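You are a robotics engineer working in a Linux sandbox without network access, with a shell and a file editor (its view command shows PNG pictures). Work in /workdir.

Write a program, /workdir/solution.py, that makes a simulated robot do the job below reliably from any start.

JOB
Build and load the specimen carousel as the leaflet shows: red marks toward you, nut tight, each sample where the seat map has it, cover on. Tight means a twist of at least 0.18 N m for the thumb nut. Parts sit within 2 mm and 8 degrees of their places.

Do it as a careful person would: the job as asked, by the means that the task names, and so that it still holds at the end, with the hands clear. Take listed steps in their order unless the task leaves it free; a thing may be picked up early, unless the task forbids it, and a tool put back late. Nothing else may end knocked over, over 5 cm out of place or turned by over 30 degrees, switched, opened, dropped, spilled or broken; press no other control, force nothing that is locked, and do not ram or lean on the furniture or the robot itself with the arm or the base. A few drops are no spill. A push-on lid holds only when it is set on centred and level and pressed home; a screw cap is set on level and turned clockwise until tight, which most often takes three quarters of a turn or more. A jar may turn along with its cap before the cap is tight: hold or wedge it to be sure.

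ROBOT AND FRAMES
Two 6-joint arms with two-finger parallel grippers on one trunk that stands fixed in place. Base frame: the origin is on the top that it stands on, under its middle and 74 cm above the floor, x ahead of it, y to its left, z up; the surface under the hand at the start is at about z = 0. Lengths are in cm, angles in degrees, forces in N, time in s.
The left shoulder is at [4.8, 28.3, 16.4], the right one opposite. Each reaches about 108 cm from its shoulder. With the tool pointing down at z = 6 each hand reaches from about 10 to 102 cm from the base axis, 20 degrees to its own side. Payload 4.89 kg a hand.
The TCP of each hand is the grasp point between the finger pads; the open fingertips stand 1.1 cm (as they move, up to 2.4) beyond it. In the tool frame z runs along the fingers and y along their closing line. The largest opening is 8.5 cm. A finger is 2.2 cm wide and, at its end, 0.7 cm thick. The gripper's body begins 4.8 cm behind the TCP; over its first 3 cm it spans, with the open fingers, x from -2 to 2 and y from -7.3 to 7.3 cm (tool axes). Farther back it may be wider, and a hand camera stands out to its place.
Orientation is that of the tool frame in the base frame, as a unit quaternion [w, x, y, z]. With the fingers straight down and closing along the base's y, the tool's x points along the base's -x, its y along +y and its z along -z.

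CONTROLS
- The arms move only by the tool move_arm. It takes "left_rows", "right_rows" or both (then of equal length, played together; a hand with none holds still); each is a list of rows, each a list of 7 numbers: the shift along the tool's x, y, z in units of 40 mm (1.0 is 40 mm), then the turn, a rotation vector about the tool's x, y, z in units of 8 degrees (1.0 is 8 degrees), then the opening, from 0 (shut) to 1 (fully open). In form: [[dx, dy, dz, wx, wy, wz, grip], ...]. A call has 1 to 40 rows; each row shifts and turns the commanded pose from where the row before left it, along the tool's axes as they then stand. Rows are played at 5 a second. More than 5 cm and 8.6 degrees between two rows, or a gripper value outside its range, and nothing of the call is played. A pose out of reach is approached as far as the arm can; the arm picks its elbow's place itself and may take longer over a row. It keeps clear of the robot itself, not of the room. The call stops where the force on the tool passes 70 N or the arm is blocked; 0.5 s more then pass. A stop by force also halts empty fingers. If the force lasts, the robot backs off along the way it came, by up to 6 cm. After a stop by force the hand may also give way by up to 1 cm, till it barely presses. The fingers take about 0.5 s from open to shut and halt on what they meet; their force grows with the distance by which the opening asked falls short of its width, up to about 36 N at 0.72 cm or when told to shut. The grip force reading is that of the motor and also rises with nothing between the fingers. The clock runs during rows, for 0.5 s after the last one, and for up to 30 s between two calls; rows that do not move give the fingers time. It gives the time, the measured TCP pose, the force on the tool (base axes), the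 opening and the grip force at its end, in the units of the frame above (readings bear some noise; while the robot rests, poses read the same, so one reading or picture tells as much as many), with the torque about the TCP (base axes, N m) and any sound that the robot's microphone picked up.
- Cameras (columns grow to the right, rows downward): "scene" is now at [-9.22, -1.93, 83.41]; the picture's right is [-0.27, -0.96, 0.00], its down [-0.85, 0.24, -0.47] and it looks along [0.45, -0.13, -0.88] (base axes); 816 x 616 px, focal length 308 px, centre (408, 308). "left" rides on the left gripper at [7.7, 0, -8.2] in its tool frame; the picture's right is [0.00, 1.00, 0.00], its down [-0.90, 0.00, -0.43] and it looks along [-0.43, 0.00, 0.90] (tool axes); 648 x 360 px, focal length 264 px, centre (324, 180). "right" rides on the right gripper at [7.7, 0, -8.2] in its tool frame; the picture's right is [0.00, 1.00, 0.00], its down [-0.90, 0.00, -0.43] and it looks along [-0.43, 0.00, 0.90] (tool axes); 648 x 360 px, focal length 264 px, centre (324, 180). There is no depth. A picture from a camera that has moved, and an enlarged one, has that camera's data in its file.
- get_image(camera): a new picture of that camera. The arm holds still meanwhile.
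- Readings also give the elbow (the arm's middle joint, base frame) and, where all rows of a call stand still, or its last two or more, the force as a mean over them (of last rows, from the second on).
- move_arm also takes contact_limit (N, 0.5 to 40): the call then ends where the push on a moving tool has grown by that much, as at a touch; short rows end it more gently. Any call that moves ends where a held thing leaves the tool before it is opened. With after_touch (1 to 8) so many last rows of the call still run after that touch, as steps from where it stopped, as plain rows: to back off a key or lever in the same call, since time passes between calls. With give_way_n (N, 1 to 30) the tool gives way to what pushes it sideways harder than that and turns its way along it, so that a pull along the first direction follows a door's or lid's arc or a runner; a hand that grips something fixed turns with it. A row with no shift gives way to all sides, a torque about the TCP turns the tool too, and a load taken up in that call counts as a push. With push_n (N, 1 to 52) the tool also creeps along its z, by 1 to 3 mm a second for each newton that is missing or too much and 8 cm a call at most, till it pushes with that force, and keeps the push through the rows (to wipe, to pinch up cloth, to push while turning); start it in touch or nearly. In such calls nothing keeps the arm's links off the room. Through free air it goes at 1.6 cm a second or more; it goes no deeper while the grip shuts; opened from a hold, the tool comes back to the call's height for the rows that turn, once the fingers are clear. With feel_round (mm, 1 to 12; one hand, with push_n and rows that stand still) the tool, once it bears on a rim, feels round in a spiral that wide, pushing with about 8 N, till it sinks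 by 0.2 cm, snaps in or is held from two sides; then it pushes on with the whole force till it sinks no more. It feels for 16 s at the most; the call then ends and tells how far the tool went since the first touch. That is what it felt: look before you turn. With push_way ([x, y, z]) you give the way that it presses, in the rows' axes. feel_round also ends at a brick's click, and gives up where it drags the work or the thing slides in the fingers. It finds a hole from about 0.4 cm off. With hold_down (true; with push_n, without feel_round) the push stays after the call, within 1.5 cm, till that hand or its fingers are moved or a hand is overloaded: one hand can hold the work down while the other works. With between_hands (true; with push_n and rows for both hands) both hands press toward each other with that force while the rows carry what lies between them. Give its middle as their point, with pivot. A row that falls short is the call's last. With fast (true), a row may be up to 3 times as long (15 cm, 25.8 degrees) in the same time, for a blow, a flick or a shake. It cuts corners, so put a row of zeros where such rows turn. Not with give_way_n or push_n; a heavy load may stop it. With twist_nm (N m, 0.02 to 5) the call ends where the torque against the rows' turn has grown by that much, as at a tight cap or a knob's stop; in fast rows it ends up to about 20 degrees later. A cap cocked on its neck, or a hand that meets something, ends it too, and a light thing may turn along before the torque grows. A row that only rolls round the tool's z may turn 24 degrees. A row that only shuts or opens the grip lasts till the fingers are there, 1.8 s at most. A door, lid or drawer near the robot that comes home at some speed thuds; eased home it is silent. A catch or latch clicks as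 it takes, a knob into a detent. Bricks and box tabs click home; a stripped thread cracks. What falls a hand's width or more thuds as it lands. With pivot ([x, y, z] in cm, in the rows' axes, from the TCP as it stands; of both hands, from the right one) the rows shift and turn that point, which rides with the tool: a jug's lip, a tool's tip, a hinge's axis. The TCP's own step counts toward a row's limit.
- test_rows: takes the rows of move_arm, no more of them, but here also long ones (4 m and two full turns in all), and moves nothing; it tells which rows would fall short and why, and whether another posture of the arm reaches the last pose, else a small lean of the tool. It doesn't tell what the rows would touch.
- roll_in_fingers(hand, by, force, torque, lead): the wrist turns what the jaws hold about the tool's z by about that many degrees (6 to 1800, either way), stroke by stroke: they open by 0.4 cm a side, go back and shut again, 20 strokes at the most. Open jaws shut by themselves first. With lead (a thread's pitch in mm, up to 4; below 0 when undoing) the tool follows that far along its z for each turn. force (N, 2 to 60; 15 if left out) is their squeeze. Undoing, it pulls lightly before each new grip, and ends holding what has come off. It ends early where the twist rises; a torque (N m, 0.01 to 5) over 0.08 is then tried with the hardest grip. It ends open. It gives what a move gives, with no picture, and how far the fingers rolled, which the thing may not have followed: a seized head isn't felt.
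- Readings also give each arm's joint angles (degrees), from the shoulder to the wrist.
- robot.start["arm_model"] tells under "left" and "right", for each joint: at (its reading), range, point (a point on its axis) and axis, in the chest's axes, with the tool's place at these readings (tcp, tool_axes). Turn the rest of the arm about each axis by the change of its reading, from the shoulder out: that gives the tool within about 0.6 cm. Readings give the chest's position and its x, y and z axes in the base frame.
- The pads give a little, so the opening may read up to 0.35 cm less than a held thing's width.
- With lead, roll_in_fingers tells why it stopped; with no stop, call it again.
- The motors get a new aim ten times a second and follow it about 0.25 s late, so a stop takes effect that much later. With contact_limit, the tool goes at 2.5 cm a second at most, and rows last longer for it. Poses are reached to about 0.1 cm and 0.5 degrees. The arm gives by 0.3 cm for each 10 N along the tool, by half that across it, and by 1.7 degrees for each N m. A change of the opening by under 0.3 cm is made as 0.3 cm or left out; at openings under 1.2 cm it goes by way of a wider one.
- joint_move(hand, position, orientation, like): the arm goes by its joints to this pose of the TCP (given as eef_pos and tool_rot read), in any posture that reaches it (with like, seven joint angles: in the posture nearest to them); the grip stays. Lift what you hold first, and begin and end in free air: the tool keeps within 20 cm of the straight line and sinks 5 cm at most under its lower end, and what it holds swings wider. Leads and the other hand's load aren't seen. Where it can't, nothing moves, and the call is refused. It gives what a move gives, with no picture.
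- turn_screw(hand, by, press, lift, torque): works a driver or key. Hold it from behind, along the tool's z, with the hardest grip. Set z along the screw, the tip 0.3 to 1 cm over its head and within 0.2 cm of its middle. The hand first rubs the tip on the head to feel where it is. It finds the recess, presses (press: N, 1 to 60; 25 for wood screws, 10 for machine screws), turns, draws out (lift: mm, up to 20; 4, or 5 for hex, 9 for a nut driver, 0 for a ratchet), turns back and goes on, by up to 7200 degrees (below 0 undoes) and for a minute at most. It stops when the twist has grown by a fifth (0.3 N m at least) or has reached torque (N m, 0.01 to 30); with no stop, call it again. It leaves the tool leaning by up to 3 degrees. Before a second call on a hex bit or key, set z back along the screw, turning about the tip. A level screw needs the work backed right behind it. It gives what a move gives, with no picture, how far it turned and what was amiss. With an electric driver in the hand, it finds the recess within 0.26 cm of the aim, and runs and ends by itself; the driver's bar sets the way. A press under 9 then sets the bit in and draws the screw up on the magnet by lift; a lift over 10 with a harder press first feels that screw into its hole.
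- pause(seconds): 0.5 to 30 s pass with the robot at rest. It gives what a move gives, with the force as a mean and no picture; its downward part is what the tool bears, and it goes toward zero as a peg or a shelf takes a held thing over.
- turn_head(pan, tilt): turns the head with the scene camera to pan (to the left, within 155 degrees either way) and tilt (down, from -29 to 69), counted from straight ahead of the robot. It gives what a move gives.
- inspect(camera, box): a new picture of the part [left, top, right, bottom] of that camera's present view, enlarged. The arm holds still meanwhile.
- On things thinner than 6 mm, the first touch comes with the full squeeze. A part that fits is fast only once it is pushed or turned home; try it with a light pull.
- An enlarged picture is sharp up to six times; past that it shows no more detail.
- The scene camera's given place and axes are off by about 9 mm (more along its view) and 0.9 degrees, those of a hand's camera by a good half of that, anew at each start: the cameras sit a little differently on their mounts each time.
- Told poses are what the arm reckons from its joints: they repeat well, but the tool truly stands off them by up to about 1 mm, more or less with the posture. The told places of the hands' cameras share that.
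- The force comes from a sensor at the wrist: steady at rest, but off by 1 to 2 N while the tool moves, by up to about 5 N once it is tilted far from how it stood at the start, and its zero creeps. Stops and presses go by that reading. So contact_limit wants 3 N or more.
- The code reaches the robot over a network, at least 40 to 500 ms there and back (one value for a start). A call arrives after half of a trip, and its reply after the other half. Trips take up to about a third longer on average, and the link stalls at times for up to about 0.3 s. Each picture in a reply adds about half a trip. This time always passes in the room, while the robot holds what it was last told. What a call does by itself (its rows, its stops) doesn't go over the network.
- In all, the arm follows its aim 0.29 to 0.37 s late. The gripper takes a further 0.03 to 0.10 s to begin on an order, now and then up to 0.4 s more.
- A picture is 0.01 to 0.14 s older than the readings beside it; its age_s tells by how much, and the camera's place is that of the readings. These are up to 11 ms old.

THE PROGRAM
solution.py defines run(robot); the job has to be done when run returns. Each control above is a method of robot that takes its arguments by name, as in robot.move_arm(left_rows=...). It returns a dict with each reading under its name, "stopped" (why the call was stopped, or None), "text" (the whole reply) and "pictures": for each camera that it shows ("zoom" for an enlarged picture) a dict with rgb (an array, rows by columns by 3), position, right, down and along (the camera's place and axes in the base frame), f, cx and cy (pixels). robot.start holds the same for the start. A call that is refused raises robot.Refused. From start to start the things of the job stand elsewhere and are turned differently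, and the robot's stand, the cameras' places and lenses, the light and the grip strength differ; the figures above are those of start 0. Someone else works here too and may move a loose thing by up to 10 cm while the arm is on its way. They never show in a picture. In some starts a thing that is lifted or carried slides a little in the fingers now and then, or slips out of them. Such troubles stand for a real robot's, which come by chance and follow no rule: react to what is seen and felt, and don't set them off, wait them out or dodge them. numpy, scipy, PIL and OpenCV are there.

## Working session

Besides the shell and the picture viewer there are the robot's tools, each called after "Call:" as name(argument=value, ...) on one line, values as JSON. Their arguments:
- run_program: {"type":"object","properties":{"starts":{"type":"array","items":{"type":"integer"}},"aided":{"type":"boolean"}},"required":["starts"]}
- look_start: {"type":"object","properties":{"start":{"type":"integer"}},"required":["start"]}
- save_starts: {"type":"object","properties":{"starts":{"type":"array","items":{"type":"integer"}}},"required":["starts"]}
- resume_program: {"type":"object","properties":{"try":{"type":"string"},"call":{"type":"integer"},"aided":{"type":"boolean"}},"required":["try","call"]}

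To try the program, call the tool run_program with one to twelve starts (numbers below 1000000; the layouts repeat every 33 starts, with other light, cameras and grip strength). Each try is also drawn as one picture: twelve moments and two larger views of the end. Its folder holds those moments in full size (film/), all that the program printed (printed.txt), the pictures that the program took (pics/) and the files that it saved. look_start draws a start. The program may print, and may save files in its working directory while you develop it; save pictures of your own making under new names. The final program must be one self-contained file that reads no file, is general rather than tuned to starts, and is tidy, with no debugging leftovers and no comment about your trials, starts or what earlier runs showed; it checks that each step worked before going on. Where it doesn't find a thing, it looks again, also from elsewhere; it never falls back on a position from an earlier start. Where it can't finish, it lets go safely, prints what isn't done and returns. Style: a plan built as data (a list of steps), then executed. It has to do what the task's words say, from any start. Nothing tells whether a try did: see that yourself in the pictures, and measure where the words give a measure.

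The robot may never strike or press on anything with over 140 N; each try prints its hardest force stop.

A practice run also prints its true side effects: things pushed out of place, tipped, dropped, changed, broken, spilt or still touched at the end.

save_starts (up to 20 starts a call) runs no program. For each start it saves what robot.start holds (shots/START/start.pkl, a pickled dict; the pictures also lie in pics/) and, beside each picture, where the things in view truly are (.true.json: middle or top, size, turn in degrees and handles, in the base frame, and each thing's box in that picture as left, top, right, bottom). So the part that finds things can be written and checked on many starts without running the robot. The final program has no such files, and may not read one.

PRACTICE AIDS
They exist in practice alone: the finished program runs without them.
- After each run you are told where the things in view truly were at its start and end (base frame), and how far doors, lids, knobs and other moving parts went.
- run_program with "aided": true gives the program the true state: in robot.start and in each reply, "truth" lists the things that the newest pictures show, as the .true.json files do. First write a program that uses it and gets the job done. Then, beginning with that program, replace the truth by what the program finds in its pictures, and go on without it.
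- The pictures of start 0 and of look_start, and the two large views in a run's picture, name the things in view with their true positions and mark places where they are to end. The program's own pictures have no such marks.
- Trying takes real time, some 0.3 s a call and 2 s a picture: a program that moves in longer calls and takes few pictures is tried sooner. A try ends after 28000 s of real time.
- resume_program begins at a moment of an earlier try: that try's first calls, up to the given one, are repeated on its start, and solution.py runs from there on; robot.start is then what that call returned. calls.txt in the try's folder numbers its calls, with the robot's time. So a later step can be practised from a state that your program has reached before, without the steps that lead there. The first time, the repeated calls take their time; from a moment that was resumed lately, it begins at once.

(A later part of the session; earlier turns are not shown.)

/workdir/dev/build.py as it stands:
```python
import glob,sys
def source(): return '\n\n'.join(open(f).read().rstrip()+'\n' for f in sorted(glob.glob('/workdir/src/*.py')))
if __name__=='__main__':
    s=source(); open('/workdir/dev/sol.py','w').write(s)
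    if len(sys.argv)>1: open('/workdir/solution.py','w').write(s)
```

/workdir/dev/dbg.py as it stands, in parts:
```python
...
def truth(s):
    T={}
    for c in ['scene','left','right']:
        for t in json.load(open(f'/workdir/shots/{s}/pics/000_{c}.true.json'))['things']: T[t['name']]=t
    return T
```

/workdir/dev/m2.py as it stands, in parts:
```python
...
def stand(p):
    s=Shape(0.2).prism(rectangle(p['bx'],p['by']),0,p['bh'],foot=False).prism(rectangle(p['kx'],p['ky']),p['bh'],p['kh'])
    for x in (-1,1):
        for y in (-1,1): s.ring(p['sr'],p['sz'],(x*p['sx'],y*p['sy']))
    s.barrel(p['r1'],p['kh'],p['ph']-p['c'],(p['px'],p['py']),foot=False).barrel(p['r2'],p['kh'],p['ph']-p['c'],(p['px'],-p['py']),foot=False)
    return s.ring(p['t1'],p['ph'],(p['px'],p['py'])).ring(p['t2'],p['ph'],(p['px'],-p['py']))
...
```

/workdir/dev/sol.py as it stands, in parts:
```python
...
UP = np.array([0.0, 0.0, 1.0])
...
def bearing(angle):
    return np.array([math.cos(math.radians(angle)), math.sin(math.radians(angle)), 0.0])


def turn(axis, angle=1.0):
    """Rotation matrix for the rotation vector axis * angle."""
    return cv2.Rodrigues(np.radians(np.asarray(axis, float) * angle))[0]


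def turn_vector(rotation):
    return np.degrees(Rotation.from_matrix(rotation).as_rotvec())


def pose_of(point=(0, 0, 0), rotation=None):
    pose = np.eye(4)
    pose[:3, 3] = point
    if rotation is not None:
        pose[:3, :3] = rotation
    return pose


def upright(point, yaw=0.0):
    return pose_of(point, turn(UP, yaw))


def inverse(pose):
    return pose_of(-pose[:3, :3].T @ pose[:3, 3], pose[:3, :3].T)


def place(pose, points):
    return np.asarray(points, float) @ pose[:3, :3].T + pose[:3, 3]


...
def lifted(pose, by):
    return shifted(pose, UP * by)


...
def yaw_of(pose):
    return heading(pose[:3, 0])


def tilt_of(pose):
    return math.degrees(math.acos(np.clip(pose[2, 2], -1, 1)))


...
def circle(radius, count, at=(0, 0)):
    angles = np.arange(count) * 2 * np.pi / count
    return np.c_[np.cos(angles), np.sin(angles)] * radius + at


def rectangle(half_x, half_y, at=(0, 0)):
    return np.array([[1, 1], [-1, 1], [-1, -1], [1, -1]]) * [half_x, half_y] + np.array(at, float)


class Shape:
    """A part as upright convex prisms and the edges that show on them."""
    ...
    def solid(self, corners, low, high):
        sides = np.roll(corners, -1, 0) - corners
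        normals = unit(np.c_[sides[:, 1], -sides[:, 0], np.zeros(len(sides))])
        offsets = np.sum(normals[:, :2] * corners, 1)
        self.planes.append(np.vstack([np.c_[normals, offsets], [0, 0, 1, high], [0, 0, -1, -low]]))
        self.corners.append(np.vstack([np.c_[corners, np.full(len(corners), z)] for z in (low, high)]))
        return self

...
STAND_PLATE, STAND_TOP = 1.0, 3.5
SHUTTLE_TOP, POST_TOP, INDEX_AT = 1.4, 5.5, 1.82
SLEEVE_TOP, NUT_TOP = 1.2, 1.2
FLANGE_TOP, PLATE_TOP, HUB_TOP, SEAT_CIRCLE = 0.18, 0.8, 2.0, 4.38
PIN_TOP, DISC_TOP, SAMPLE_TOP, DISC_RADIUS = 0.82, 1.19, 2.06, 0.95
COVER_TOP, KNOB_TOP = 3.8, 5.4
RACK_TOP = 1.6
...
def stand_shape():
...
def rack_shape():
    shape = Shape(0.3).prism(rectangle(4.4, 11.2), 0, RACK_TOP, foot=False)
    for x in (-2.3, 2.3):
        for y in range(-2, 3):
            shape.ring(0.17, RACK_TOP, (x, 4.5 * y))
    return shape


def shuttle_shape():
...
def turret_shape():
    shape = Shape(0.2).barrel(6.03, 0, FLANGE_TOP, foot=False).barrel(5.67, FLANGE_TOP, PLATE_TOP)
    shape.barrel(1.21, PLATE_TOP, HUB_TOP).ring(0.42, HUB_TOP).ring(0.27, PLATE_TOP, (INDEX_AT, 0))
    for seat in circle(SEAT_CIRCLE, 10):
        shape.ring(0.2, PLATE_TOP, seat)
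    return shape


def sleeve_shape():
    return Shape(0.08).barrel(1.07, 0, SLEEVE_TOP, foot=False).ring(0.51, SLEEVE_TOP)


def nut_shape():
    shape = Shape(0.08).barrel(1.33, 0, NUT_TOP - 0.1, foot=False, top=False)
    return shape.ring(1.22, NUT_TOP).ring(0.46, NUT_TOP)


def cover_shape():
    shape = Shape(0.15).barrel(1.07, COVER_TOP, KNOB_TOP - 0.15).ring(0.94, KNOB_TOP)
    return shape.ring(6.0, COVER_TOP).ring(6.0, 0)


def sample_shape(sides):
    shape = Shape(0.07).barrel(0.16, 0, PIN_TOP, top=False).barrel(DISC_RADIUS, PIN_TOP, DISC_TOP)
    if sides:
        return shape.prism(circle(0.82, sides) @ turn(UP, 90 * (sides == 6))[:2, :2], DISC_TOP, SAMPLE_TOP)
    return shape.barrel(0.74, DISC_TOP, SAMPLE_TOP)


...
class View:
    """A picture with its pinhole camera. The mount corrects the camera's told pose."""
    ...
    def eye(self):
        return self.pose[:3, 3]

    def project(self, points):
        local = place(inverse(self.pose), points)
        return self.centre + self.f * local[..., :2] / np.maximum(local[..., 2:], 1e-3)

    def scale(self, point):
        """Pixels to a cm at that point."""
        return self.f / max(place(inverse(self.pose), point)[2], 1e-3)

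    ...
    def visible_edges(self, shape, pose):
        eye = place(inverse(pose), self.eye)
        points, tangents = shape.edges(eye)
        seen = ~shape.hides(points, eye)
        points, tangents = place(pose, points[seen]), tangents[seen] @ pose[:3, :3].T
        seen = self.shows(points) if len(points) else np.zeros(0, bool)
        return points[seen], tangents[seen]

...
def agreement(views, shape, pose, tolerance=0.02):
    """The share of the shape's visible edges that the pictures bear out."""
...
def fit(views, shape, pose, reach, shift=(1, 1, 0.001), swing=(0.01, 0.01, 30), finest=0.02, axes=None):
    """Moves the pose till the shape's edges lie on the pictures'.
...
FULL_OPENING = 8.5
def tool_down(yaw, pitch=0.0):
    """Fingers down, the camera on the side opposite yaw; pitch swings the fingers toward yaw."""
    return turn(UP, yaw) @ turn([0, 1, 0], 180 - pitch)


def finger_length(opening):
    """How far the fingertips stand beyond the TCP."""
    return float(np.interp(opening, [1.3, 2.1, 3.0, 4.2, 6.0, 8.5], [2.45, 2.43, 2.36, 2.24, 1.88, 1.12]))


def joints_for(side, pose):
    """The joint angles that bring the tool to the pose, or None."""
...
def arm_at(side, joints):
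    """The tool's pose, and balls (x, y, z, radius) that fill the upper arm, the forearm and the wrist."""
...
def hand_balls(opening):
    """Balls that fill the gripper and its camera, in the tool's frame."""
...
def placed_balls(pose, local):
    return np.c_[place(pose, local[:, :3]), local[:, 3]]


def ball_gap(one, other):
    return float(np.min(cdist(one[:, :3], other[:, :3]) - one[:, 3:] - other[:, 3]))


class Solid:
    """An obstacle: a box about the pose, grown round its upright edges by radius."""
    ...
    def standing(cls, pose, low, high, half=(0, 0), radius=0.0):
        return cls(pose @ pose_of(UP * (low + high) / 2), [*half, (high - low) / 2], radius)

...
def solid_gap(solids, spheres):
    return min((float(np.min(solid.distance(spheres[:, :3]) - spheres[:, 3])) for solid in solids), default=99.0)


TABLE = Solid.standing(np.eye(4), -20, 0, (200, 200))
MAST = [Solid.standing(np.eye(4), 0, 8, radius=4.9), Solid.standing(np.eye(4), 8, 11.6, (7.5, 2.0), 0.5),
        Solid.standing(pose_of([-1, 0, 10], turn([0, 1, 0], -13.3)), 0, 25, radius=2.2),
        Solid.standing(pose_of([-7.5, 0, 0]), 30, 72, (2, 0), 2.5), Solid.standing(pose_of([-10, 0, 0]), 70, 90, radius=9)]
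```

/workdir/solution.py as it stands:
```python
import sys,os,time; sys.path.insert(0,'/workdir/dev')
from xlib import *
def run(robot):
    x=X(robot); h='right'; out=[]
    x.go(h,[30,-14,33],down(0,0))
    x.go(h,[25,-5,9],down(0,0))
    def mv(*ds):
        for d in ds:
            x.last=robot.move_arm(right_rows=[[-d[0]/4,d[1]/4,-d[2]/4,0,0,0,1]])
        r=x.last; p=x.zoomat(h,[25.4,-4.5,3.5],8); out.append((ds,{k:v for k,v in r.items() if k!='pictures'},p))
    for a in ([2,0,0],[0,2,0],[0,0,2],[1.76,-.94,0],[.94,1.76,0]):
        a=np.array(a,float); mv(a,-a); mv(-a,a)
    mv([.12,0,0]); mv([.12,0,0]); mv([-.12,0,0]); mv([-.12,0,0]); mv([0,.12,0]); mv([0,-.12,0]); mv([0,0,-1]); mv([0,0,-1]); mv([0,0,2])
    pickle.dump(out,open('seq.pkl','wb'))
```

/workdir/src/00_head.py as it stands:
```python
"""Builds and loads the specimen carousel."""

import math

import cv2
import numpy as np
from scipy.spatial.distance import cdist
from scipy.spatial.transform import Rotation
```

View /tmp/m0.png

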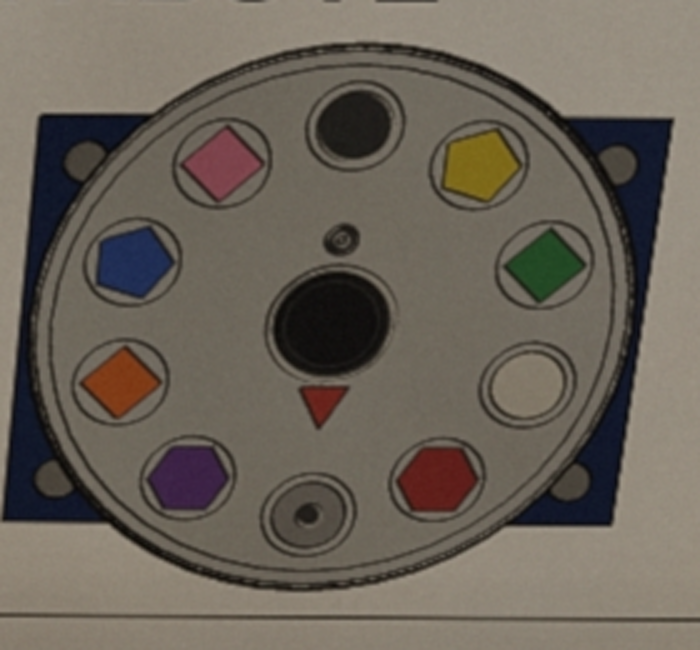

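```bash
cd /workdir; cat runs/007_start0/azurite_right_1.json; echo; cat runs/007_start0/calls.txt | head -12; cat runs/010_start0/printed.txt | head -40; cat runs/008_start0/printed.txt | head -40
```

```text
{"position": [21.32, -14.96, 23.64], "right": [-0.8647, 0.5023, 0.0055], "down": [0.4547, 0.778, 0.4335], "along": [0.2135, 0.3773, -0.9011], "f": 1586.1, "cx": 702.0, "cy": 0.0, "age_s": 0.034}
1 2.1 s move_arm
2 4.0 s move_arm
3 4.0 s inspect
4 4.1 s inspect
5 4.2 s inspect
6 4.3 s inspect
7 6.6 s move_arm
8 6.7 s inspect
9 6.8 s inspect
10 6.9 s inspect
11 7.0 s inspect
12 9.3 s move_arm
go right [ 30 -14  33] -> [ 29.92 -14.06  32.99] stop None F [0.6, -0.3, 0.5] w 8.53 t 2.1 [28.1, -20.6, 0.0, 109.2, 88.7, 90.1, 28.1]
go right [25 -5  9] -> [24.95 -4.97  9.01] stop None F [0.5, 0.0, 0.2] w 8.53 t 4.2 [44.2, -0.3, 0.0, 131.2, 130.8, 90.1, 44.2]
go right [ 30 -14  33] -> [ 29.92 -14.06  32.99] stop None F [0.6, -0.3, 0.5] w 8.53 t 2.1 [28.1, -20.6, 0.0, 109.2, 88.7, 90.1, 28.1]
go right [25 -6 12] -> [25.   -5.92 12.07] stop None F [0.0, -0.1, 0.9] w 8.53 t 4.0 [43.1, -4.8, 0.0, 129.8, 124.9, 90.1, 43.1]
tang+
[[24.98, -5.93, 12.01, 43.0, -4.9, 130.0, 125.1, 90.0, 43.1], [24.98, -5.93, 12.01, 43.0, -4.9, 130.0, 125.1, 90.0, 43.1], [24.88, -5.92, 11.98, 43.2, -4.9, 130.0, 125.1, 90.0, 43.2], [24.88, -5.92, 11.98, 43.2, -4.9, 130.0, 125.1, 90.0, 43.2], [24.88, -5.93, 11.98, 43.2, -4.9, 130.0, 125.1, 90.0, 43.2], [24.88, -5.92, 11.98, 43.2, -4.9, 130.0, 125.1, 90.0, 43.2], [24.88, -5.93, 11.98, 43.2, -4.9, 130.0, 125.1, 90.0, 43.2], [24.79, -5.89, 12.0, 43.3, -4.9, 130.0, 125.1, 90.0, 43.3], [24.8, -5.89, 12.0, 43.3, -4.9, 130.0, 125.1, 90.0, 43.3], [24.8, -5.89, 12.0, 43.3, -4.9, 130.0, 125.1, 90.0, 43.3], [24.8, -5.89, 12.0, 43.3, -4.9, 130.0, 125.1, 90.0, 43.3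], [24.69, -5.86, 12.02, 43.4, -4.9, 130.0, 125.1, 90.0, 43.5], [24.69, -5.86, 12.02, 43.4, -4.9, 130.0, 125.1, 90.0, 43.4], [24.69, -5.86, 12.02, 43.4, -4.9, 130.0, 125.1, 90.0, 43.4], [24.69, -5.86, 12.02, 43.4, -4.9, 130.0, 125.1, 90.0, 43.4], [24.61, -5.72, 12.01, 43.6, -4.8, 129.9, 125.1, 90.0, 43.7], [24.62, -5.74, 12.01, 43.6, -4.8, 130.0, 125.1, 90.0, 43.6], [24.62, -5.74, 12.01, 43.6, -4.8, 129.9, 125.1, 90.0, 43.6], [24.62, -5.74, 12.01, 43.6, -4.8, 129.9, 125.1, 90.0, 43.6], [24.62, -5.74, 12.01, 43.6, -4.8, 129.9, 125.1, 90.0, 43.6], [24.53, -5.72, 11.98, 43.7, -4.9, 130.0, 125.1, 90.0, 43.7], [24.54, -5.72, 11.98, 43.7, -4.9, 130.0, 125.1, 90.0, 43.7]]
tang-
[[24.54, -5.72, 11.98, 43.7, -4.9, 130.0, 125.1, 90.0, 43.7], [24.54, -5.72, 11.98, 43.7, -4.9, 130.0, 125.1, 90.0, 43.7], [24.63, -5.75, 12.0, 43.6, -4.8, 129.9, 125.1, 90.0, 43.6], [24.63, -5.75, 12.0, 43.6, -4.8, 129.9, 125.1, 90.0, 43.6], [24.63, -5.75, 12.0, 43.6, -4.8, 129.9, 125.1, 90.0, 43.6], [24.63, -5.75, 12.0, 43.6, -4.8, 129.9, 125.1, 90.0, 43.6], [24.63, -5.75, 12.0, 43.6, -4.8, 129.9, 125.1, 90.0, 43.6], [24.74, -5.8, 12.0, 43.5, -4.8, 129.9, 125.1, 90.0, 43.5], [24.74, -5.8, 12.0, 43.5, -4.8, 129.9, 125.1, 90.0, 43.5], [24.74, -5.8, 12.0, 43.5, -4.8, 129.9, 125.1, 90.0, 43.5], [24.74, -5.8, 12.0, 43.5, -4.8, 129.9, 125.1, 90.0, 43.5], [24.74, -5.8, 12.0, 43.5, -4.8, 129.9, 125.1, 90.0, 43.5], [24.78, -5.92, 11.98, 43.3, -4.9, 130.0, 125.1, 90.0, 43.3], [24.78, -5.92, 11.98, 43.3, -4.9, 130.0, 125.1, 90.0, 43.3], [24.78, -5.92, 11.98, 43.3, -4.9, 130.0, 125.1, 90.0, 43.3], [24.78, -5.92, 11.98, 43.3, -4.9, 130.0, 125.1, 90.0, 43.3], [24.89, -5.93, 12.0, 43.1, -4.9, 130.0, 125.1, 90.0, 43.2], [24.88, -5.93, 11.99, 43.1, -4.9, 130.0, 125.1, 90.0, 43.2], [24.88, -5.93, 11.99, 43.1, -4.9, 130.0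, 125.1, 90.0, 43.2], [24.88, -5.93, 11.99, 43.1, -4.9, 130.0, 125.1, 90.0, 43.2], [24.88, -5.93, 11.99, 43.1, -4.9, 130.0, 125.1, 90.0, 43.2], [25.0, -5.94, 11.98, 43.0, -4.8, 130.0, 125.1, 90.0, 43.0]]
rad+
[[24.99, -5.94, 11.98, 43.0, -4.8, 130.0, 125.1, 90.0, 43.0], [24.99, -5.94, 11.98, 43.0, -4.8, 130.0, 125.1, 90.0, 43.0], [25.02, -5.86, 11.99, 43.1, -4.7, 129.8, 125.2, 90.0, 43.1], [25.02, -5.86, 11.99, 43.1, -4.7, 129.8, 125.2, 90.0, 43.1], [25.02, -5.86, 11.99, 43.1, -4.7, 129.8, 125.2, 90.0, 43.1], [25.02, -5.86, 11.99, 43.1, -4.7, 129.8, 125.2, 90.0, 43.1], [25.02, -5.86, 11.99, 43.1, -4.7, 129.8, 125.2, 90.0, 43.1], [25.03, -5.75, 11.99, 43.2, -4.5, 129.7, 125.2, 90.0, 43.2], [25.04, -5.75, 11.99, 43.2, -4.5, 129.7, 125.2, 90.0, 43.2], [25.04, -5.75, 11.99, 43.2, -4.5, 129.7, 125.2, 90.0, 43.2], [25.04, -5.75, 11.99, 43.2, -4.5, 129.7, 125.2, 90.0, 43.2], [25.04, -5.75, 11.99, 43.2, -4.5, 129.7, 125.2, 90.0, 43.2], [25.09, -5.65, 11.99, 43.3, -4.4, 129.6, 125.2, 90.0, 43.3], [25.09, -5.65, 12.0, 43.2, -4.4, 129.6, 125.2, 90.0, 43.3], [25.09, -5.65, 12.0, 43.2, -4.4, 129.6, 125.2, 90.0, 43.3], [25.09, -5.65, 12.0, 43.2, -4.4, 129.6, 125.2, 90.0, 43.3], [25.19, -5.59, 11.98, 43.2, -4.2, 129.4, 125.2, 90.0, 43.2], [25.19, -5.58, 11.99, 43.2, -4.2, 129.4, 125.2, 90.0, 43.2], [25.19, -5.59, 11.98, 43.2, -4.2, 129.4, 125.2, 90.0, 43.2], [25.19, -5.58, 11.98, 43.2, -4.2, 129.4, 125.2, 90.0, 43.2], [25.19, -5.58, 11.98, 43.2, -4.2, 129.4, 125.2, 90.0, 43.2], [25.2, -5.49, 11.97, 43.3, -4.0, 129.3, 125.2, 90.0, 43.3]]
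down
[[25.2, -5.48, 11.79, 43.3, -3.9, 129.4, 125.6, 90.0, 43.3], [25.2, -5.49, 11.56, 43.3, -3.6, 129.6, 126.0, 90.0, 43.3], [25.21, -5.47, 11.4, 43.3, -3.4, 129.8, 126.3, 90.0, 43.3], [25.23, -5.48, 11.16, 43.3, -3.2, 130.0, 126.8, 90.0, 43.3], [25.21, -5.47, 11.0, 43.3, -3.0, 130.1, 127.1, 90.0, 43.3], [25.2, -5.5, 10.78, 43.3, -2.8, 130.3, 127.5, 90.0, 43.3], [25.21, -5.49, 10.56, 43.3, -2.6, 130.5, 127.9, 90.0, 43.3], [25.2, -5.49, 10.4, 43.3, -2.4, 130.6, 128.3, 90.0, 43.3], [25.21, -5.48, 10.18, 43.3, -2.1, 130.8, 128.7, 90.0, 43.3], [25.2, -5.49, 9.99, 43.3, -1.9, 131.0, 129.0, 90.0, 43.3], [25.18, -5.49, 9.79, 43.3, -1.7, 131.1, 129.4, 90.0, 43.3], [25.18, -5.47, 9.61, 43.3, -1.5, 131.3, 129.8, 90.0, 43.3], [25.21, -5.48, 9.38, 43.3, -1.3, 131.5, 130.2, 90.0, 43.3], [25.19, -5.48, 9.19, 43.3, -1.0, 131.6, 130.6, 90.0, 43.3], [25.18, -5.47, 8.97, 43.3, -0.8, 131.8, 131.0, 90.0, 43.3], [25.2, -5.5, 8.77, 43.3, -0.6, 131.9, 131.4, 90.0, 43.3]]
updown
[[25.2, -5.49, 8.8, 43.3, -0.6, 131.9, 131.3, 90.0, 43.3], [25.2, -5.49, 8.79, 43.3, -0.6, 131.9, 131.3, 90.0, 43.3], [25.21, -5.48, 8.79, 43.3, -0.6, 131.9, 131.3, 90.0, 43.3], [25.2, -5.48, 8.8, 43.3, -0.6, 131.9, 131.3, 90.0, 43.3], [25.2, -5.48, 8.8, 43.3, -0.6, 131.9, 131.3, 90.0, 43.4], [25.18, -5.52, 8.81, 43.3, -0.6, 131.9, 131.3, 90.0, 43.3]]
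side
[[25.2, -5.53, 8.82, 43.3, -0.7, 132.0, 131.3, 90.0, 43.3], [25.19, -5.51, 8.8, 43.3, -0.6, 132.0, 131.3, 90.0, 43.3], [25.2, -5.5, 8.79, 43.3, -0.6, 131.9, 131.3, 90.0, 43.3], [25.21, -5.5, 8.79, 43.3, -0.6, 131.9, 131.3, 90.0, 43.3], [25.21, -5.5, 8.79, 43.3, -0.6, 131.9, 131.4, 90.0, 43.3], [25.21, -5.5, 8.78, 43.3, -0.6, 131.9, 131.4, 90.0, 43.3]]
real 46.1665825843811 91.3
go right [25 -6 15] -> [24.98 -6.07 15.07] stop None F [-0.2, 0.1, -0.7] w 8.53 t 92.4 [42.8, -7.8, 0.0, 127.2, 119.3, 89.8, 42.8]
Traceback (most recent call last):
  File "solution.py", line 23, in run
    print(nm,'cam in tool',(R.T@(p['position']-r[h+'_eef_pos'])).round(3),np.degrees(Rot.from_matrix(qR(r[h+'_tool_rot']).T@R).as_rotvec()).round(2))
                                               ~^^^^^^^^^^^^^^
KeyError: 'right_eef_pos'
```

```bash
cd /workdir; cat > dev/t3.py <<'E'
from dbg import *
for s in range(33):
    T=truth(s)
    print(s,' '.join(f"{n[:4]}({t['centre'][0]:.0f},{t['centre'][1]:.0f})" for n,t in T.items() if n.split()[0] in('stage','stub','dust','height','thumb')),len([n for n in T if 'seat' not in n and 'leaf' not in n]), [n for n in T if n.split()[0] not in 'stage stub dust height thumb beam garnet alumina malachite sulphur graphite rhodonite azurite carnelian fluorite seat leaflet'.split()])
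E
python3 dev/t3.py
```

```text
0 stag(31,-24) heig(24,-15) stub(27,-40) dust(40,15) thum(41,-18) 15 []
1 stag(42,-11) heig(29,-27) stub(26,-39) dust(40,8) thum(35,-22) 15 []
2 stag(40,-17) heig(8,-9) stub(30,-37) dust(40,8) thum(12,-4) 15 []
3 stag(60,30) heig(93,13) stub(82,36) dust(60,-12) thum(62,17) 15 []
4 stag(15,6) heig(11,-5) stub(32,-26) dust(39,4) thum(40,-8) 13 []
5 stag(18,-18) heig(16,-8) stub(24,-35) dust(40,8) thum(38,-18) 15 []
6 stag(41,5) heig(31,-10) stub(34,-37) dust(40,18) thum(25,-20) 14 []
7 stag(18,-1) heig(36,-24) stub(21,-21) dust(41,19) thum(41,-5) 14 []
8 stag(10,-9) heig(38,-20) stub(33,-39) dust(40,6) thum(28,-17) 14 []
9 stag(29,-18) heig(42,-24) stub(27,-38) dust(40,12) thum(25,-28) 15 []
10 stag(15,-18) heig(36,-2) stub(29,-33) dust(40,16) thum(31,-21) 13 []
11 stag(30,-27) heig(40,-26) stub(9,-22) dust(40,2) thum(43,-8) 15 []
12 stag(23,-26) heig(18,-16) stub(33,-45) dust(40,8) thum(36,-9) 15 []
13 stag(60,24) heig(57,-8) stub(79,38) dust(60,-30) thum(88,-1) 15 []
14 stag(34,-5) heig(8,-7) stub(6,-27) dust(36,16) thum(19,-30) 13 []
15 stag(32,-8) heig(21,-10) stub(17,-24) dust(40,22) thum(30,-15) 15 []
16 stag(13,-12) heig(25,-14) stub(13,-26) dust(35,36) thum(31,-7) 15 []
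17 stag(38,-22) heig(41,-12) dust(40,21) thum(28,-15) stub(26,22) 13 []
18 stag(40,6) heig(16,-23) stub(31,-26) dust(39,24) thum(35,-12) 15 []
19 stag(12,-13) heig(16,-1) stub(24,-31) dust(40,20) thum(38,-34) 13 []
20 stag(17,-24) heig(6,8) stub(24,-37) dust(36,14) thum(37,-16) 15 []
21 stag(13,-1) heig(42,-1) stub(21,-28) dust(39,18) thum(36,-13) 14 []
22 stag(11,-4) heig(36,-24) stub(39,-5) dust(40,12) 13 []
23 stag(23,-18) heig(35,-0) stub(21,-39) dust(41,17) thum(33,-22) 14 []
24 stag(42,-17) heig(16,-33) stub(14,-20) dust(39,12) thum(27,-23) 14 []
25 stag(12,-8) heig(33,-23) stub(30,-35) dust(36,22) thum(33,-3) 14 []
26 stag(33,-17) heig(38,-26) dust(41,10) thum(12,-5) 14 []
27 stag(36,-23) heig(14,-7) stub(24,-37) dust(40,12) thum(39,-4) 15 []
28 stag(38,-5) heig(17,-28) stub(31,-32) dust(35,8) thum(12,-8) 15 []
29 stag(16,-22) heig(31,-31) stub(25,-43) dust(34,6) thum(27,-25) 15 []
30 stag(23,-22) heig(35,-17) stub(23,-40) dust(35,8) thum(34,-23) 15 []
31 stag(37,-1) heig(16,-2) stub(22,-24) dust(40,12) thum(33,-17) 14 []
32 stag(36,-0) heig(40,-16) stub(27,-33) dust(39,17) thum(41,-21) 15 []
```

```bash
cd /workdir; python3 - <<'E'
import re
s=open('src/20_shapes.py').read()
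s=s.replace("circle(0.82, sides) @ turn(UP, 90 * (sides == 6))[:2, :2]","circle(0.82, sides) @ turn(UP, 90)[:2, :2]")
s+='''

@dataclass(eq=False)
class Kind:
    """A kind of thing: its edges, the room it takes up, and where it belongs on the stand."""
    name: str
    shape: Shape
    body: tuple                # layers of (low, high, half sizes, radius)
    seat: np.ndarray = None    # its final pose in the stand's frame
    period: float = 0.0        # the turn after which it looks the same; 0 for a round thing
    colour: tuple = None       # of a sample's crystal

    @property
    def height(self):
        return self.body[-1][1]

    @property
    def radius(self):
        return max(math.hypot(*half) + radius for _, _, half, radius in self.body)

    @property
    def is_sample(self):
        return self.colour is not None

    def middle(self, pose):
        return place(pose, UP * self.height / 2)

    def solids(self, pose):
        return [Solid.standing(pose, *layer) for layer in self.body]

    def hull(self):
        """Points on its outside, as balls with no radius."""
        rims = [(circle(radius, 12) if radius else rectangle(*half), z)
                for low, high, half, radius in self.body for z in (low, high)]
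        return np.vstack([np.c_[rim, np.full(len(rim), z), np.zeros(len(rim))] for rim, z in rims])


def round_layer(low, high, radius):
    return low, high, (0, 0), radius


def sample_kind(name, seat, sides, colour):
    spot = SEAT_CIRCLE * bearing(180 + 36 * (seat - 1)) + UP * (TURRET_LEVEL + PLATE_TOP - PIN_TOP)
    body = (round_layer(0, PIN_TOP, 0.16), round_layer(PIN_TOP, DISC_TOP, DISC_RADIUS),
            round_layer(DISC_TOP, SAMPLE_TOP, 0.8))
    return Kind(name, sample_shape(sides), body, pose_of(spot), 360 / sides if sides else 0.0, colour)


TURRET_LEVEL = STAND_TOP + SHUTTLE_TOP + SLEEVE_TOP
STAND = Kind("stand", stand_shape(), ((0, 1.2, (4.4, 6.05), 0), (0, STAND_TOP, (2.33, 2.94), 0),
                                      (0, 4.4, (0.9, 2.0), 0)), period=360)
RACK = Kind("rack", rack_shape(), ((0, RACK_TOP, (4.4, 11.2), 0),), period=180)
SHUTTLE = Kind("shuttle", shuttle_shape(), ((0, SHUTTLE_TOP, (2.3, 2.7), 0), (0, 3.8, (2.0, 0.3), 0),
                                            round_layer(0, POST_TOP, 0.4)), pose_of(UP * STAND_TOP), 360)
SLEEVE = Kind("sleeve", sleeve_shape(), (round_layer(0, SLEEVE_TOP, 1.07),), pose_of(UP * (STAND_TOP + SHUTTLE_TOP)))
TURRET = Kind("turret", turret_shape(), (round_layer(0, PLATE_TOP, 6.03), round_layer(0, HUB_TOP, 1.21)),
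              pose_of(UP * TURRET_LEVEL), 360)
NUT = Kind("thumb nut", nut_shape(), (round_layer(0, NUT_TOP, 1.33),), pose_of(UP * (TURRET_LEVEL + HUB_TOP)))
COVER = Kind("cover", cover_shape(), (round_layer(0, COVER_TOP, 6.0), round_layer(0, KNOB_TOP, 1.07)),
             pose_of(UP * (TURRET_LEVEL + FLANGE_TOP)))
SAMPLES = [sample_kind(name, seat, sides, colour) for seat, (name, sides, colour) in enumerate([
    ("beam current cup", 0, (120, 120, 120)),
    ("garnet", 6, (170, 30, 30)),
    ("alumina", 0, (240, 240, 235)),
    ("malachite", 4, (30, 140, 60)),
    ("sulphur", 5, (235, 210, 40)),
    ("graphite", 0, (35, 35, 35)),
    ("rhodonite", 4, (240, 120, 170)),
    ("azurite", 5, (50, 80, 210)),
    ("carnelian", 4, (240, 110, 30)),
    ("fluorite", 6, (120, 50, 170)),
], 1)]
PARTS = [SHUTTLE, SLEEVE, TURRET, NUT, *SAMPLES, COVER]
'''
open('src/20_shapes.py','w').write(s)
s=open('src/00_head.py').read()
s=s.replace("import math\n","import math\nfrom dataclasses import dataclass\n")
open('src/00_head.py','w').write(s)
E
cat > src/45_route.py <<'E'
# ---------------------------------------------------------------- routes
# A path is a list of tool poses, one row apart.

def paced(leg, shift=4.4, swing=7.8):
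    """The poses along leg(0..1), a row apart and gentle at both ends."""
    marks = np.linspace(0, 1, 17)
    fine = [leg(mark) for mark in marks]
    effort = np.cumsum([0] + [
        max(np.linalg.norm(b[:3, 3] - a[:3, 3]) / shift, np.linalg.norm(turn_vector(a[:3, :3].T @ b[:3, :3])) / swing)
        for a, b in zip(fine, fine[1:])])
    if effort[-1] < 1e-3:
        return []
    shares = np.ones(math.ceil(effort[-1]) + 1)
    shares[[0, -1]] = 0.5
    return [leg(mark) for mark in np.interp(np.cumsum(shares) / shares.sum() * effort[-1], effort, marks)]


def straight(start, end, shift=4.4, swing=7.8):
    way, turning = end[:3, 3] - start[:3, 3], turn_vector(end[:3, :3] @ start[:3, :3].T)
    return paced(lambda t: pose_of(start[:3, 3] + t * way, turn(turning, t) @ start[:3, :3]), shift, swing)


def sweep(side, start, end):
    """The path along which every joint turns evenly, or None."""
    first, last = joints_for(side, start), joints_for(side, end)
    if first is None or last is None:
        return None
    return paced(lambda t: arm_at(side, first + t * (last - first))[0])


class Space:
    """What one arm has to keep clear of: solids, the other arm and itself."""

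    def __init__(self, side, opening, solids, other=None, load=None):
        self.side, self.solids, self.other = side, solids, other
        self.hand = hand_balls(opening) if load is None else np.vstack([hand_balls(opening), load])

    def arm_balls(self, poses):
        return np.vstack([np.vstack([*arm_at(self.side, joints_for(self.side, pose))[1:], placed_balls(pose, self.hand)])
                          for pose in poses])

    def room(self, poses):
        """The smallest gap that the poses leave; the links need more of it than the hand."""
        hands, links, least = [], [], 99.0
        for pose in poses:
            joints = joints_for(self.side, pose)
            if joints is None:
                return -99.0
            _, upper, fore, wrist = arm_at(self.side, joints)
            hands.append(placed_balls(pose, self.hand))
            links += [upper[8:], fore, wrist]
            least = min(least, ball_gap(upper, np.vstack([wrist[4:], hands[-1]])) - 1.0, ball_gap(fore, hands[-1]) - 1.0)
            if self.other is not None:
                least = min(least, ball_gap(self.other, np.vstack([upper, fore, wrist, hands[-1]])) - 2.5)
        return min(least, solid_gap(self.solids, np.vstack([*hands, np.vstack(links) + [0, 0, 0, 0.7]])))

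    def routes(self, start, goal):
        """Paths from start to goal that keep clear, the simplest first."""
        need = min(1.5, self.room([start]) - 0.1, self.room([goal]) - 0.1)
        for stops in self.detours(start, goal):
            legs = [straight(start, stops[0]), *(sweep(self.side, a, b) for a, b in zip(stops, stops[1:])),
                    straight(stops[-1], goal)]
            if any(leg is None for leg in legs):
                continue
            across = [pose for leg in legs[1:-1] for pose in leg]
            ends = legs[0] + legs[-1]
            if (not across or self.room(across) >= 1.5) and (not ends or self.room(ends) >= need):
                yield legs[0] + across + legs[-1]

    def detours(self, start, goal):
        def raised(pose, level):
            return lifted(pose, max(0.0, level - pose[2, 3]))

        levels = (0, 7, 10, 13, 17, 22, 28, 34, 42, 50)
        for level in levels:
            yield raised(start, level), raised(goal, level)
        dice = np.random.default_rng(1)
        first, last = joints_for(self.side, start), joints_for(self.side, goal)
        for _ in range(150 if first is not None and last is not None else 0):
            via = first + dice.uniform() * (last - first) + dice.normal(0, [25, 0, 0, 0, 0, 50])
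            via[1:3] = dice.uniform(-35, 35), dice.uniform(45, 115)
            via[3:5] = via[1] + via[2], 90
            yield raised(start, dice.choice(levels)), arm_at(self.side, via)[0], raised(goal, dice.choice(levels))
E
cat > src/50_hand.py <<'E'
# ---------------------------------------------------------------- one hand

class Trouble(Exception):
    """A step didn't work out."""


class Hand:
    """One arm with its gripper and its camera."""

    def __init__(self, robot, side):
        self.robot, self.side = robot, side
        self.read(robot.start)
        self.opening = min(self.width, FULL_OPENING)
        picture = self.robot.start["pictures"].get(side) or robot.get_image(camera=side)["pictures"][side]
        self.lens = picture
        self.camera = inverse(self.pose) @ View(picture).told
        self.mount = np.eye(4)
        self.held, self.hold = None, None

    def read(self, reply):
        side = self.side
        rotation = Rotation.from_quat(np.roll(reply[f"{side}_tool_rot"], -1)).as_matrix()
        self.pose = pose_of(reply[f"{side}_eef_pos"], rotation)
        self.joints = np.delete(reply[f"{side}_joint angles"], 2)
        self.width = reply[f"{side}_width"]
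        self.force = np.array(reply[f"{side}_wrist_force"], float)
        self.torque = np.array(reply[f"{side}_ft_torque"], float)
        self.stopped = reply.get("stopped")
        return reply

    def rows(self, path):
        grip = float(np.clip(self.opening / FULL_OPENING, 0, 1))
        steps = [inverse(a) @ b for a, b in zip([self.pose] + path, path)]
        return [[*map(float, step[:3, 3] / 4), *map(float, turn_vector(step[:3, :3]) / 8), grip] for step in steps]

    def send(self, rows, **options):
        return self.read(self.robot.move_arm(**{f"{self.side}_rows": rows}, **options))

    def can_follow(self, path):
        stride = math.ceil(len(path) / 39)
        rows = self.rows(path[::-1][::stride][::-1])
        return not any("fall short" in key for key in self.robot.test_rows(**{f"{self.side}_rows": rows}))

    def follow(self, path, **options):
        """Plays the path, and tells whether the tool came to its end."""
        if not path:
            return True
        rows = self.rows(path)
        for first in range(0, len(rows), 40):
            self.send(rows[first:first + 40], **options)
            if self.stopped:
                return False
        miss = inverse(self.pose) @ path[-1]
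        return np.linalg.norm(miss[:3, 3]) < 1.2 and np.linalg.norm(turn_vector(miss[:3, :3])) < 4

    def move(self, goal, shift=3.0, **options):
        return self.follow(straight(self.pose, goal, shift), **options)

    def set_opening(self, opening):
        self.opening = opening
        self.send(self.rows([self.pose]))

    def balls(self):
        _, *links = arm_at(self.side, self.joints)
        return np.vstack([*links, placed_balls(self.pose, hand_balls(self.width))])

    def blockers(self):
        """The fingers, as they hide things from the camera."""
        tip, half = finger_length(self.width), self.width / 2
        fingers = Shape(1.0)
        for sign in (-1, 1):
            fingers.solid(rectangle(1.1, 0.36, (0, sign * (half + 0.36))), tip - 3.8, tip)
            fingers.solid(rectangle(0.8, 0.67, (0, sign * (half + 0.67))), tip - 3.8, tip - 0.6)
            fingers.solid(rectangle(1.9, 2.5, (0, sign * (half + 2.3))), -8, tip - 3.4)
        return [(fingers, self.pose)]

    def view_of(self, picture):
        view = View(picture, self.mount, self.blockers())
        view.told = self.pose @ self.camera
        return view

    def look(self):
        return self.view_of(self.robot.get_image(camera=self.side)["pictures"][self.side])

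    def look_at(self, points, border=0.4):
        """An enlarged picture that takes in the points."""
        whole = self.view_of(self.lens)
        points = np.atleast_2d(points)
        pixels = whole.project(points)
        spare = border * whole.scale(points.mean(0))
        low, high = np.maximum(pixels.min(0) - spare, 0), np.minimum(pixels.max(0) + spare, whole.size)
        cells = whole.size // np.gcd(*whole.size)
        count = np.clip(math.ceil(np.max((high - low) / cells)), whole.size[0] // cells[0] // 6, whole.size[0] // cells[0])
        corner = np.clip(np.round((low + high - cells * count) / 2), 0, whole.size - cells * count)
        box = [int(value) for value in (*corner, *(corner + cells * count))]
        return self.view_of(self.robot.inspect(camera=self.side, box=box)["pictures"]["zoom"])
E
cat > dev/aid.py <<'E'
"""helpers for aided experiments (run inside the sim)"""
import sys; sys.path.insert(0,'/workdir/dev')
from sol import *
import json,pickle,time
np.set_printoptions(suppress=True,precision=3,linewidth=170)
NAMES={'stage':SHUTTLE,'height':SLEEVE,'stub':TURRET,'thumb':NUT,'dust':COVER,'beam':SAMPLES[0],**{k.name:k for k in SAMPLES[1:]}}
def truth_poses(things):
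    out={}
    for t in things:
        k=NAMES.get(t['name'].split()[0])
        if k: out[k]=upright([*t['centre'][:2],t['foot_top_z'][0]],t['yaw']+90)
    return out
def board(t):
    wide=t['size'][0]; p=upright([*t['centre'][:2],0],t['yaw']+90)
    foot=p@pose_of([-t['size'][1]/2,0,0])
    return [Solid(foot@pose_of((0,0,0),turn([0,1,0],29))@pose_of([3,0,15]),[3,wide/2,15.3]),Solid.standing(p@pose_of([7,0,0]),0,20,(4,wide/2))]
def savev(view,name,items=(),extra=None):
    im=view.rgb.astype(np.uint8)[...,::-1].copy(); cv2.imwrite(name+'.png',im)
    pickle.dump(dict(told=view.told,mount=view.mount,f=view.f,centre=view.centre,blockers=view.blockers,extra=extra),open(name+'.pkl','wb'))
    if items:
        for shape,pose in items:
            P,T=view.visible_edges(shape,pose)
            for u in view.project(P): cv2.circle(im,tuple(int(round(a*16)) for a in u),12,(0,255,0),-1,cv2.LINE_AA,4)
        cv2.imwrite(name+'_o.png',im)
def loadv(name):
    name=name[:-4] if name[-4:] in('.png','.pkl') else name
    d=pickle.load(open(name+'.pkl','rb'))
    v=View(dict(rgb=cv2.imread(name+'.png')[...,::-1],right=d['told'][:3,0],down=d['told'][:3,1],along=d['told'][:3,2],position=d['told'][:3,3],f=d['f'],cx=d['centre'][0]+.5,cy=d['centre'][1]+.5),d['mount'],d['blockers'])
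    v.extra=d['extra']; return v
def show(p): return f"{p[:3,3]} yaw {yaw_of(p):.1f} tilt {tilt_of(p):.1f}"
E
python3 dev/build.py; cat > dev/t4.py <<'E'
from dbg import *
from aid import *
c=[]
for s in range(40):
    st=pickle.load(open(f'/workdir/shots/{s}/start.pkl','rb'))
    class R: start=st
    for h in('left','right'):
        H=Hand(R,h); c.append([*H.camera[:3,3],*turn_vector(H.camera[:3,:3]),H.lens['f'],H.lens['cx'],H.lens['cy']])
c=np.array(c); print(c.mean(0),c.std(0),c.min(0),c.max(0),sep='\n'); print(H.camera)
import time;t=time.time()
sp=Space('right',8.5,[TABLE,*MAST]+[x for k,p in truth_poses(truth(39).values()).items() for x in k.solids(p)],Hand(R,'left').balls())
r=next(sp.routes(H.pose,pose_of([25,-5,9],tool_down(90)))); print(len(r),time.time()-t)
E
python3 dev/t4.py
```

```text
[  7.696   0.002  -8.182 -19.974 -19.996  88.389 264.4   324.    180.   ]
[0.076 0.076 0.029 0.062 0.073 0.058 0.    0.    0.   ]
[  7.55   -0.15   -8.226 -20.096 -20.229  88.248 264.4   324.    180.   ]
[  7.836   0.16   -8.    -19.84  -19.776  88.52  264.4   324.    180.   ]
[[-0.001 -0.902 -0.432  7.62 ]
 [ 1.     0.    -0.004  0.02 ]
 [ 0.003 -0.432  0.902 -8.2  ]
 [ 0.     0.     0.     1.   ]]
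13 0.020028114318847656
```

```bash
cd /workdir; ls /tmp/dims.pkl && cp /tmp/dims.pkl dev/dims.pkl; cat > solution.py <<'E'
import sys; sys.path.insert(0,'/workdir/dev')
from aid import *
def run(robot):
    H={s:Hand(robot,s) for s in('left','right')}
    mounts=pickle.load(open('/workdir/dev/dims.pkl','rb'))[1]
    NOM=pose_of([7.7,0,-8.185],Rotation.from_matrix(np.array([[0,1,0],[-.9027,0,-.4302],[-.4302,0,.9027]]).T).as_matrix())
    for s in H: H[s].mount=mounts[s]; H[s].camera=NOM
    W=truth_poses(robot.start['truth']); stand=upright([25.45,-4.5,0]); W[STAND]=stand; W[RACK]=upright([26.5,17,0])
    fixed=[TABLE,*MAST]+board(dict(centre=[57.4,-14.5],size=[42,19.2],yaw=-90))+board(dict(centre=[57.4,24.4],size=[24,16.4],yaw=-93))
    h=H['right']; t0=time.time()
    def travel(goal):
        load=None if h.held is None else placed_balls(h.hold,h.held.hull())
        sp=Space(h.side,h.opening,fixed+[x for k,p in W.items() for x in k.solids(p)],H['left'].balls(),load)
        path=next(sp.routes(h.pose,goal)); ok=h.follow(path); print('travel',len(path),ok,h.stopped,round(time.time()-t0))
    def meas(name,kind,guess,reach=.4,frame=None,**k):
        v=h.look_at(place(guess,kind.hull()[:,:3]),.5)
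        sw=(0.01,0.01,30 if kind.period else .01)
        p=fit([v],kind.shape,guess,reach,swing=sw); q=fit([v],kind.shape,p,.06,shift=(1,1,.3),swing=sw); r=fit([v],kind.shape,p,.06,shift=(1,1,.3),swing=(5,5,sw[2]))
        savev(v,name,[(kind.shape,q)],dict(tool=h.pose,pose=p))
        for n,x in(('fix',p),('zfree',q),('free',r)): print('  ',name,n,show(x),'ag %.2f'%agreement([v],kind.shape,x),'intool',(inverse(h.pose)@x)[:3,3])
        return p
    def st(n): print('  ',n,h.pose[:3,3],'F',h.force,'T',h.torque,'w',h.width,h.stopped)
    def do(kind,yaw,tip,width,target,tpose,entry,off,pyaw=None):
        g=pose_of(UP*(tip+finger_length(width)),tool_down(yaw)); n=kind.name.split()[0]
        h.opening=width+1.4
        travel(lifted(W[kind]@g,max(4,kind.height-tip+1)))
        p=meas(n+'_pick',kind,W[kind]); del W[kind]
        h.move(p@g); st('down'); h.set_opening(0); st('shut'); h.held=kind; h.hold=inverse(h.pose)@p
        h.move(lifted(h.pose,2)); st('up')
        h.hold=inverse(h.pose)@meas(n+'_hold',kind,h.pose@h.hold,.2)
        seat=stand@kind.seat
        if pyaw is not None: seat=seat@upright([0,0,0],pyaw-yaw)
        above=lifted(seat@inverse(h.hold),entry+1.2)
        travel(above@pose_of([-off,0,0]))
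        h.hold=inverse(h.pose)@meas(n+'_hold2',kind,h.pose@h.hold,.1)
        tp=meas(n+'_target',target,tpose,.3)
        seat=tp@inverse(target.seat if target.seat is not None else np.eye(4))@inverse(stand)@seat
        goal=seat@inverse(h.hold)
        if off: h.move(lifted(goal,entry+1.2))
        h.move(lifted(goal,entry+.6)); h.move(lifted(goal,entry+.25)); st('over'); print('   miss',(h.pose@h.hold)[:3,3]-seat[:3,3])
        h.move(lifted(goal,-.3),shift=.3,contact_limit=6); st('in'); print('   miss',(h.pose@h.hold)[:3,3]-seat[:3,3])
        W[kind]=seat
        return seat
    def release(kind,width):
        h.set_opening(width+1); h.held=None; st('open'); h.move(lifted(h.pose,3)); W[kind]=meas(kind.name.split()[0]+'_done',kind,W[kind],.2)
    do(SHUTTLE,0,.3,5.4,STAND,stand,.9,5); release(SHUTTLE,5.4)
    do(SLEEVE,-yaw_of(W[SLEEVE]),.25,2.14,SHUTTLE,W[SHUTTLE],4.1,0,0); release(SLEEVE,2.14)
    do(TURRET,-60,.95,2.42,SHUTTLE,W[SHUTTLE],2.9,7); release(TURRET,2.42)
    do(NUT,-yaw_of(W[NUT]),.25,2.66,TURRET,W[TURRET],.9,0,0)
    print(h.read(robot.pause(seconds=.5))['text'])
E
python3 dev/build.py
```

```text
/tmp/dims.pkl
```

Call:
run_program(starts=[0], aided=true)

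```text
start 0: the program ran to its end; ended at 77 s after 60 calls; force stops 0; side effects: sc nut is still touched; picture: runs/011_start0/film.png
truly, at the start (base frame, cm): stage shuttle middle [30.9, -24.0, 2.8], turned 84.0 degrees; height sleeve middle [23.5, -14.8, 0.6], turned -154.0 degrees; stub turret middle [27.2, -39.8, 1.0], turned -11.0 degrees; beam current cup middle [18.6, 30.8, 1.0], turned 172.0 degrees; garnet sample middle [9.1, 8.6, 1.0], turned 59.0 degrees; alumina sample middle [16.6, -4.1, 1.0], turned 29.0 degrees; malachite sample middle [9.1, 24.8, 1.0], turned 47.0 degrees; sulphur sample middle [15.6, 18.6, 1.0], turned 151.0 degrees; graphite sample middle [44.1, -13.4, 1.0], turned -17.0 degrees; rhodonite sample middle [42.5, -8.8, 1.0], turned -91.0 degrees; azurite sample middle [33.9, -5.8, 1.0], turned -110.0 degrees; carnelian sample middle [37.0, 29.2, 1.0], turned -49.0 degrees; fluorite sample middle [40.9, 0.0, 1.0], turned 97.0 degrees; dust cover middle [39.6, 15.2, 2.7], turned -87.0 degrees; thumb nut middle [41.1, -18.0, 0.6], turned 47.0 degrees; seat map middle [57.4, 24.4, 12.8], turned -93.0 degrees
truly, at the end (base frame, cm): stage shuttle middle [25.5, -4.5, 6.3], turned -90.0 degrees; height sleeve middle [25.5, -4.5, 5.5], turned -153.0 degrees; stub turret middle [27.2, -39.8, 1.0], turned -11.0 degrees; beam current cup middle [18.6, 30.8, 1.0], turned 172.0 degrees; garnet sample middle [9.1, 8.6, 1.0], turned 59.0 degrees; alumina sample middle [16.6, -4.1, 1.0], turned 29.0 degrees; malachite sample middle [9.1, 24.8, 1.0], turned 47.0 degrees; sulphur sample middle [15.6, 18.6, 1.0], turned 151.0 degrees; graphite sample middle [44.1, -13.4, 1.0], turned -17.0 degrees; rhodonite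 sample middle [42.5, -8.8, 1.0], turned -91.0 degrees; azurite sample middle [33.9, -5.8, 1.0], turned -110.0 degrees; carnelian sample middle [37.0, 29.2, 1.0], turned -49.0 degrees; fluorite sample middle [40.9, 0.0, 1.0], turned 97.0 degrees; dust cover middle [39.6, 15.2, 2.7], turned -87.0 degrees; thumb nut middle [25.5, -4.5, 9.4], turned 36.0 degrees; stub storage block middle [26.5, 17.0, 0.8], turned -90.0 degrees
] yaw 137.0 tilt 0.0 ag 0.92 intool [ 0.118 -0.043  6.693]
   thumb_pick free [ 41.021 -18.072   0.064] yaw 137.0 tilt 0.2 ag 0.92 intool [ 0.126 -0.042  6.685]
   down [ 41.01 -18.08   2.59] F [0.6 0.5 0.8] T [-0.06  0.07  0.01] w 4.07 None
   shut [ 41.01 -18.09   2.6 ] F [0.3 0.2 0.4] T [-0.04  0.03  0.  ] w 2.56 None
   up [ 41.   -18.09   4.66] F [ 0.   0.  -0.8] T [-0.01  0.01 -0.01] w 2.56 None
   thumb_hold fix [ 41.049 -18.117   2.061] yaw 137.0 tilt 0.0 ag 0.86 intool [-0.044 -0.011  2.599]
   thumb_hold zfree [ 41.024 -18.115   2.095] yaw 137.0 tilt 0.0 ag 0.89 intool [-0.019 -0.01   2.565]
   thumb_hold free [ 41.04  -18.117   2.083] yaw 137.0 tilt 0.3 ag 0.89 intool [-0.035 -0.011  2.577]
travel 12 True None 75
   thumb_hold2 fix [25.45  -4.476 10.111] yaw 137.0 tilt 0.0 ag 0.87 intool [-0.045 -0.01   2.599]
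   thumb_hold2 zfree [25.421 -4.473 10.152] yaw 137.0 tilt 0.0 ag 0.90 intool [-0.016 -0.008  2.558]
   thumb_hold2 free [25.432 -4.474 10.142] yaw 137.0 tilt 0.2 ag 0.90 intool [-0.027 -0.008  2.568]
   thumb_target fix [25.474 -4.508  6.101] yaw 0.4 tilt 0.0 ag 0.18 intool [-0.061 -0.018  6.609]
   thumb_target zfree [25.474 -4.511  6.095] yaw 0.4 tilt 0.0 ag 0.18 intool [-0.061 -0.021  6.616]
   thumb_target free [25.462 -4.503  6.07 ] yaw 0.4 tilt 0.9 ag 0.18 intool [-0.048 -0.013  6.641]
   over [25.42 -4.45 11.81] F [0.  0.4 0.1] T [-0.06  0.01  0.01] w 2.56 None
   miss [-0.004  0.032  1.11 ]
   in [25.37 -4.48 11.47] F [0.  0.  0.7] T [ 0.   -0.01  0.02] w 2.48 stopped in row 4 (right hand): the force on the tool changed by as much as was asked; the commanded pose now lies on the row's line, as far along as the tool got
   miss [-0.054 -0.003  0.77 ]
time_s: 76.8
left_eef_pos: [50.43, 24.56, 33.97]
left_tool_rot: [0.0, 0.001, 1.0, -0.001]
left_wrist_force: [-0.3, 0.2, -0.3]
left_mean force: [-0.14, 0.12, -0.33]
left_ft_torque: [-0.02, -0.06, 0.0]
left_width: 8.53
left_finger_force: 0.1
left_joint angles: [5.1, -4.6, 0.0, 95.5, 90.9, 89.9, 5.0]
left_elbow: [2.5, 41.58, 58.81]
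right_eef_pos: [25.37, -4.48, 11.47]
right_tool_rot: [0.001, -0.003, 1.0, -0.004]
right_wrist_force: [-0.2, 0.0, 0.5]
right_mean force: [-0.03, -0.01, 0.67]
right_ft_torque: [-0.02, -0.04, 0.01]
right_width: 2.48
right_finger_force: 35.7
right_joint angles: [44.4, -1.9, 0.0, 128.2, 126.1, 90.3, 44.0]
right_elbow: [4.48, -42.5, 58.91]
chest position: [0.01, 0.0, 16.38]
chest axes: [[1.0, 0.0, 0.0], [0.0, 1.0, 0.0], [0.0, 0.0, 1.0]]
head pan, tilt: [-15.9, 61.9]
```

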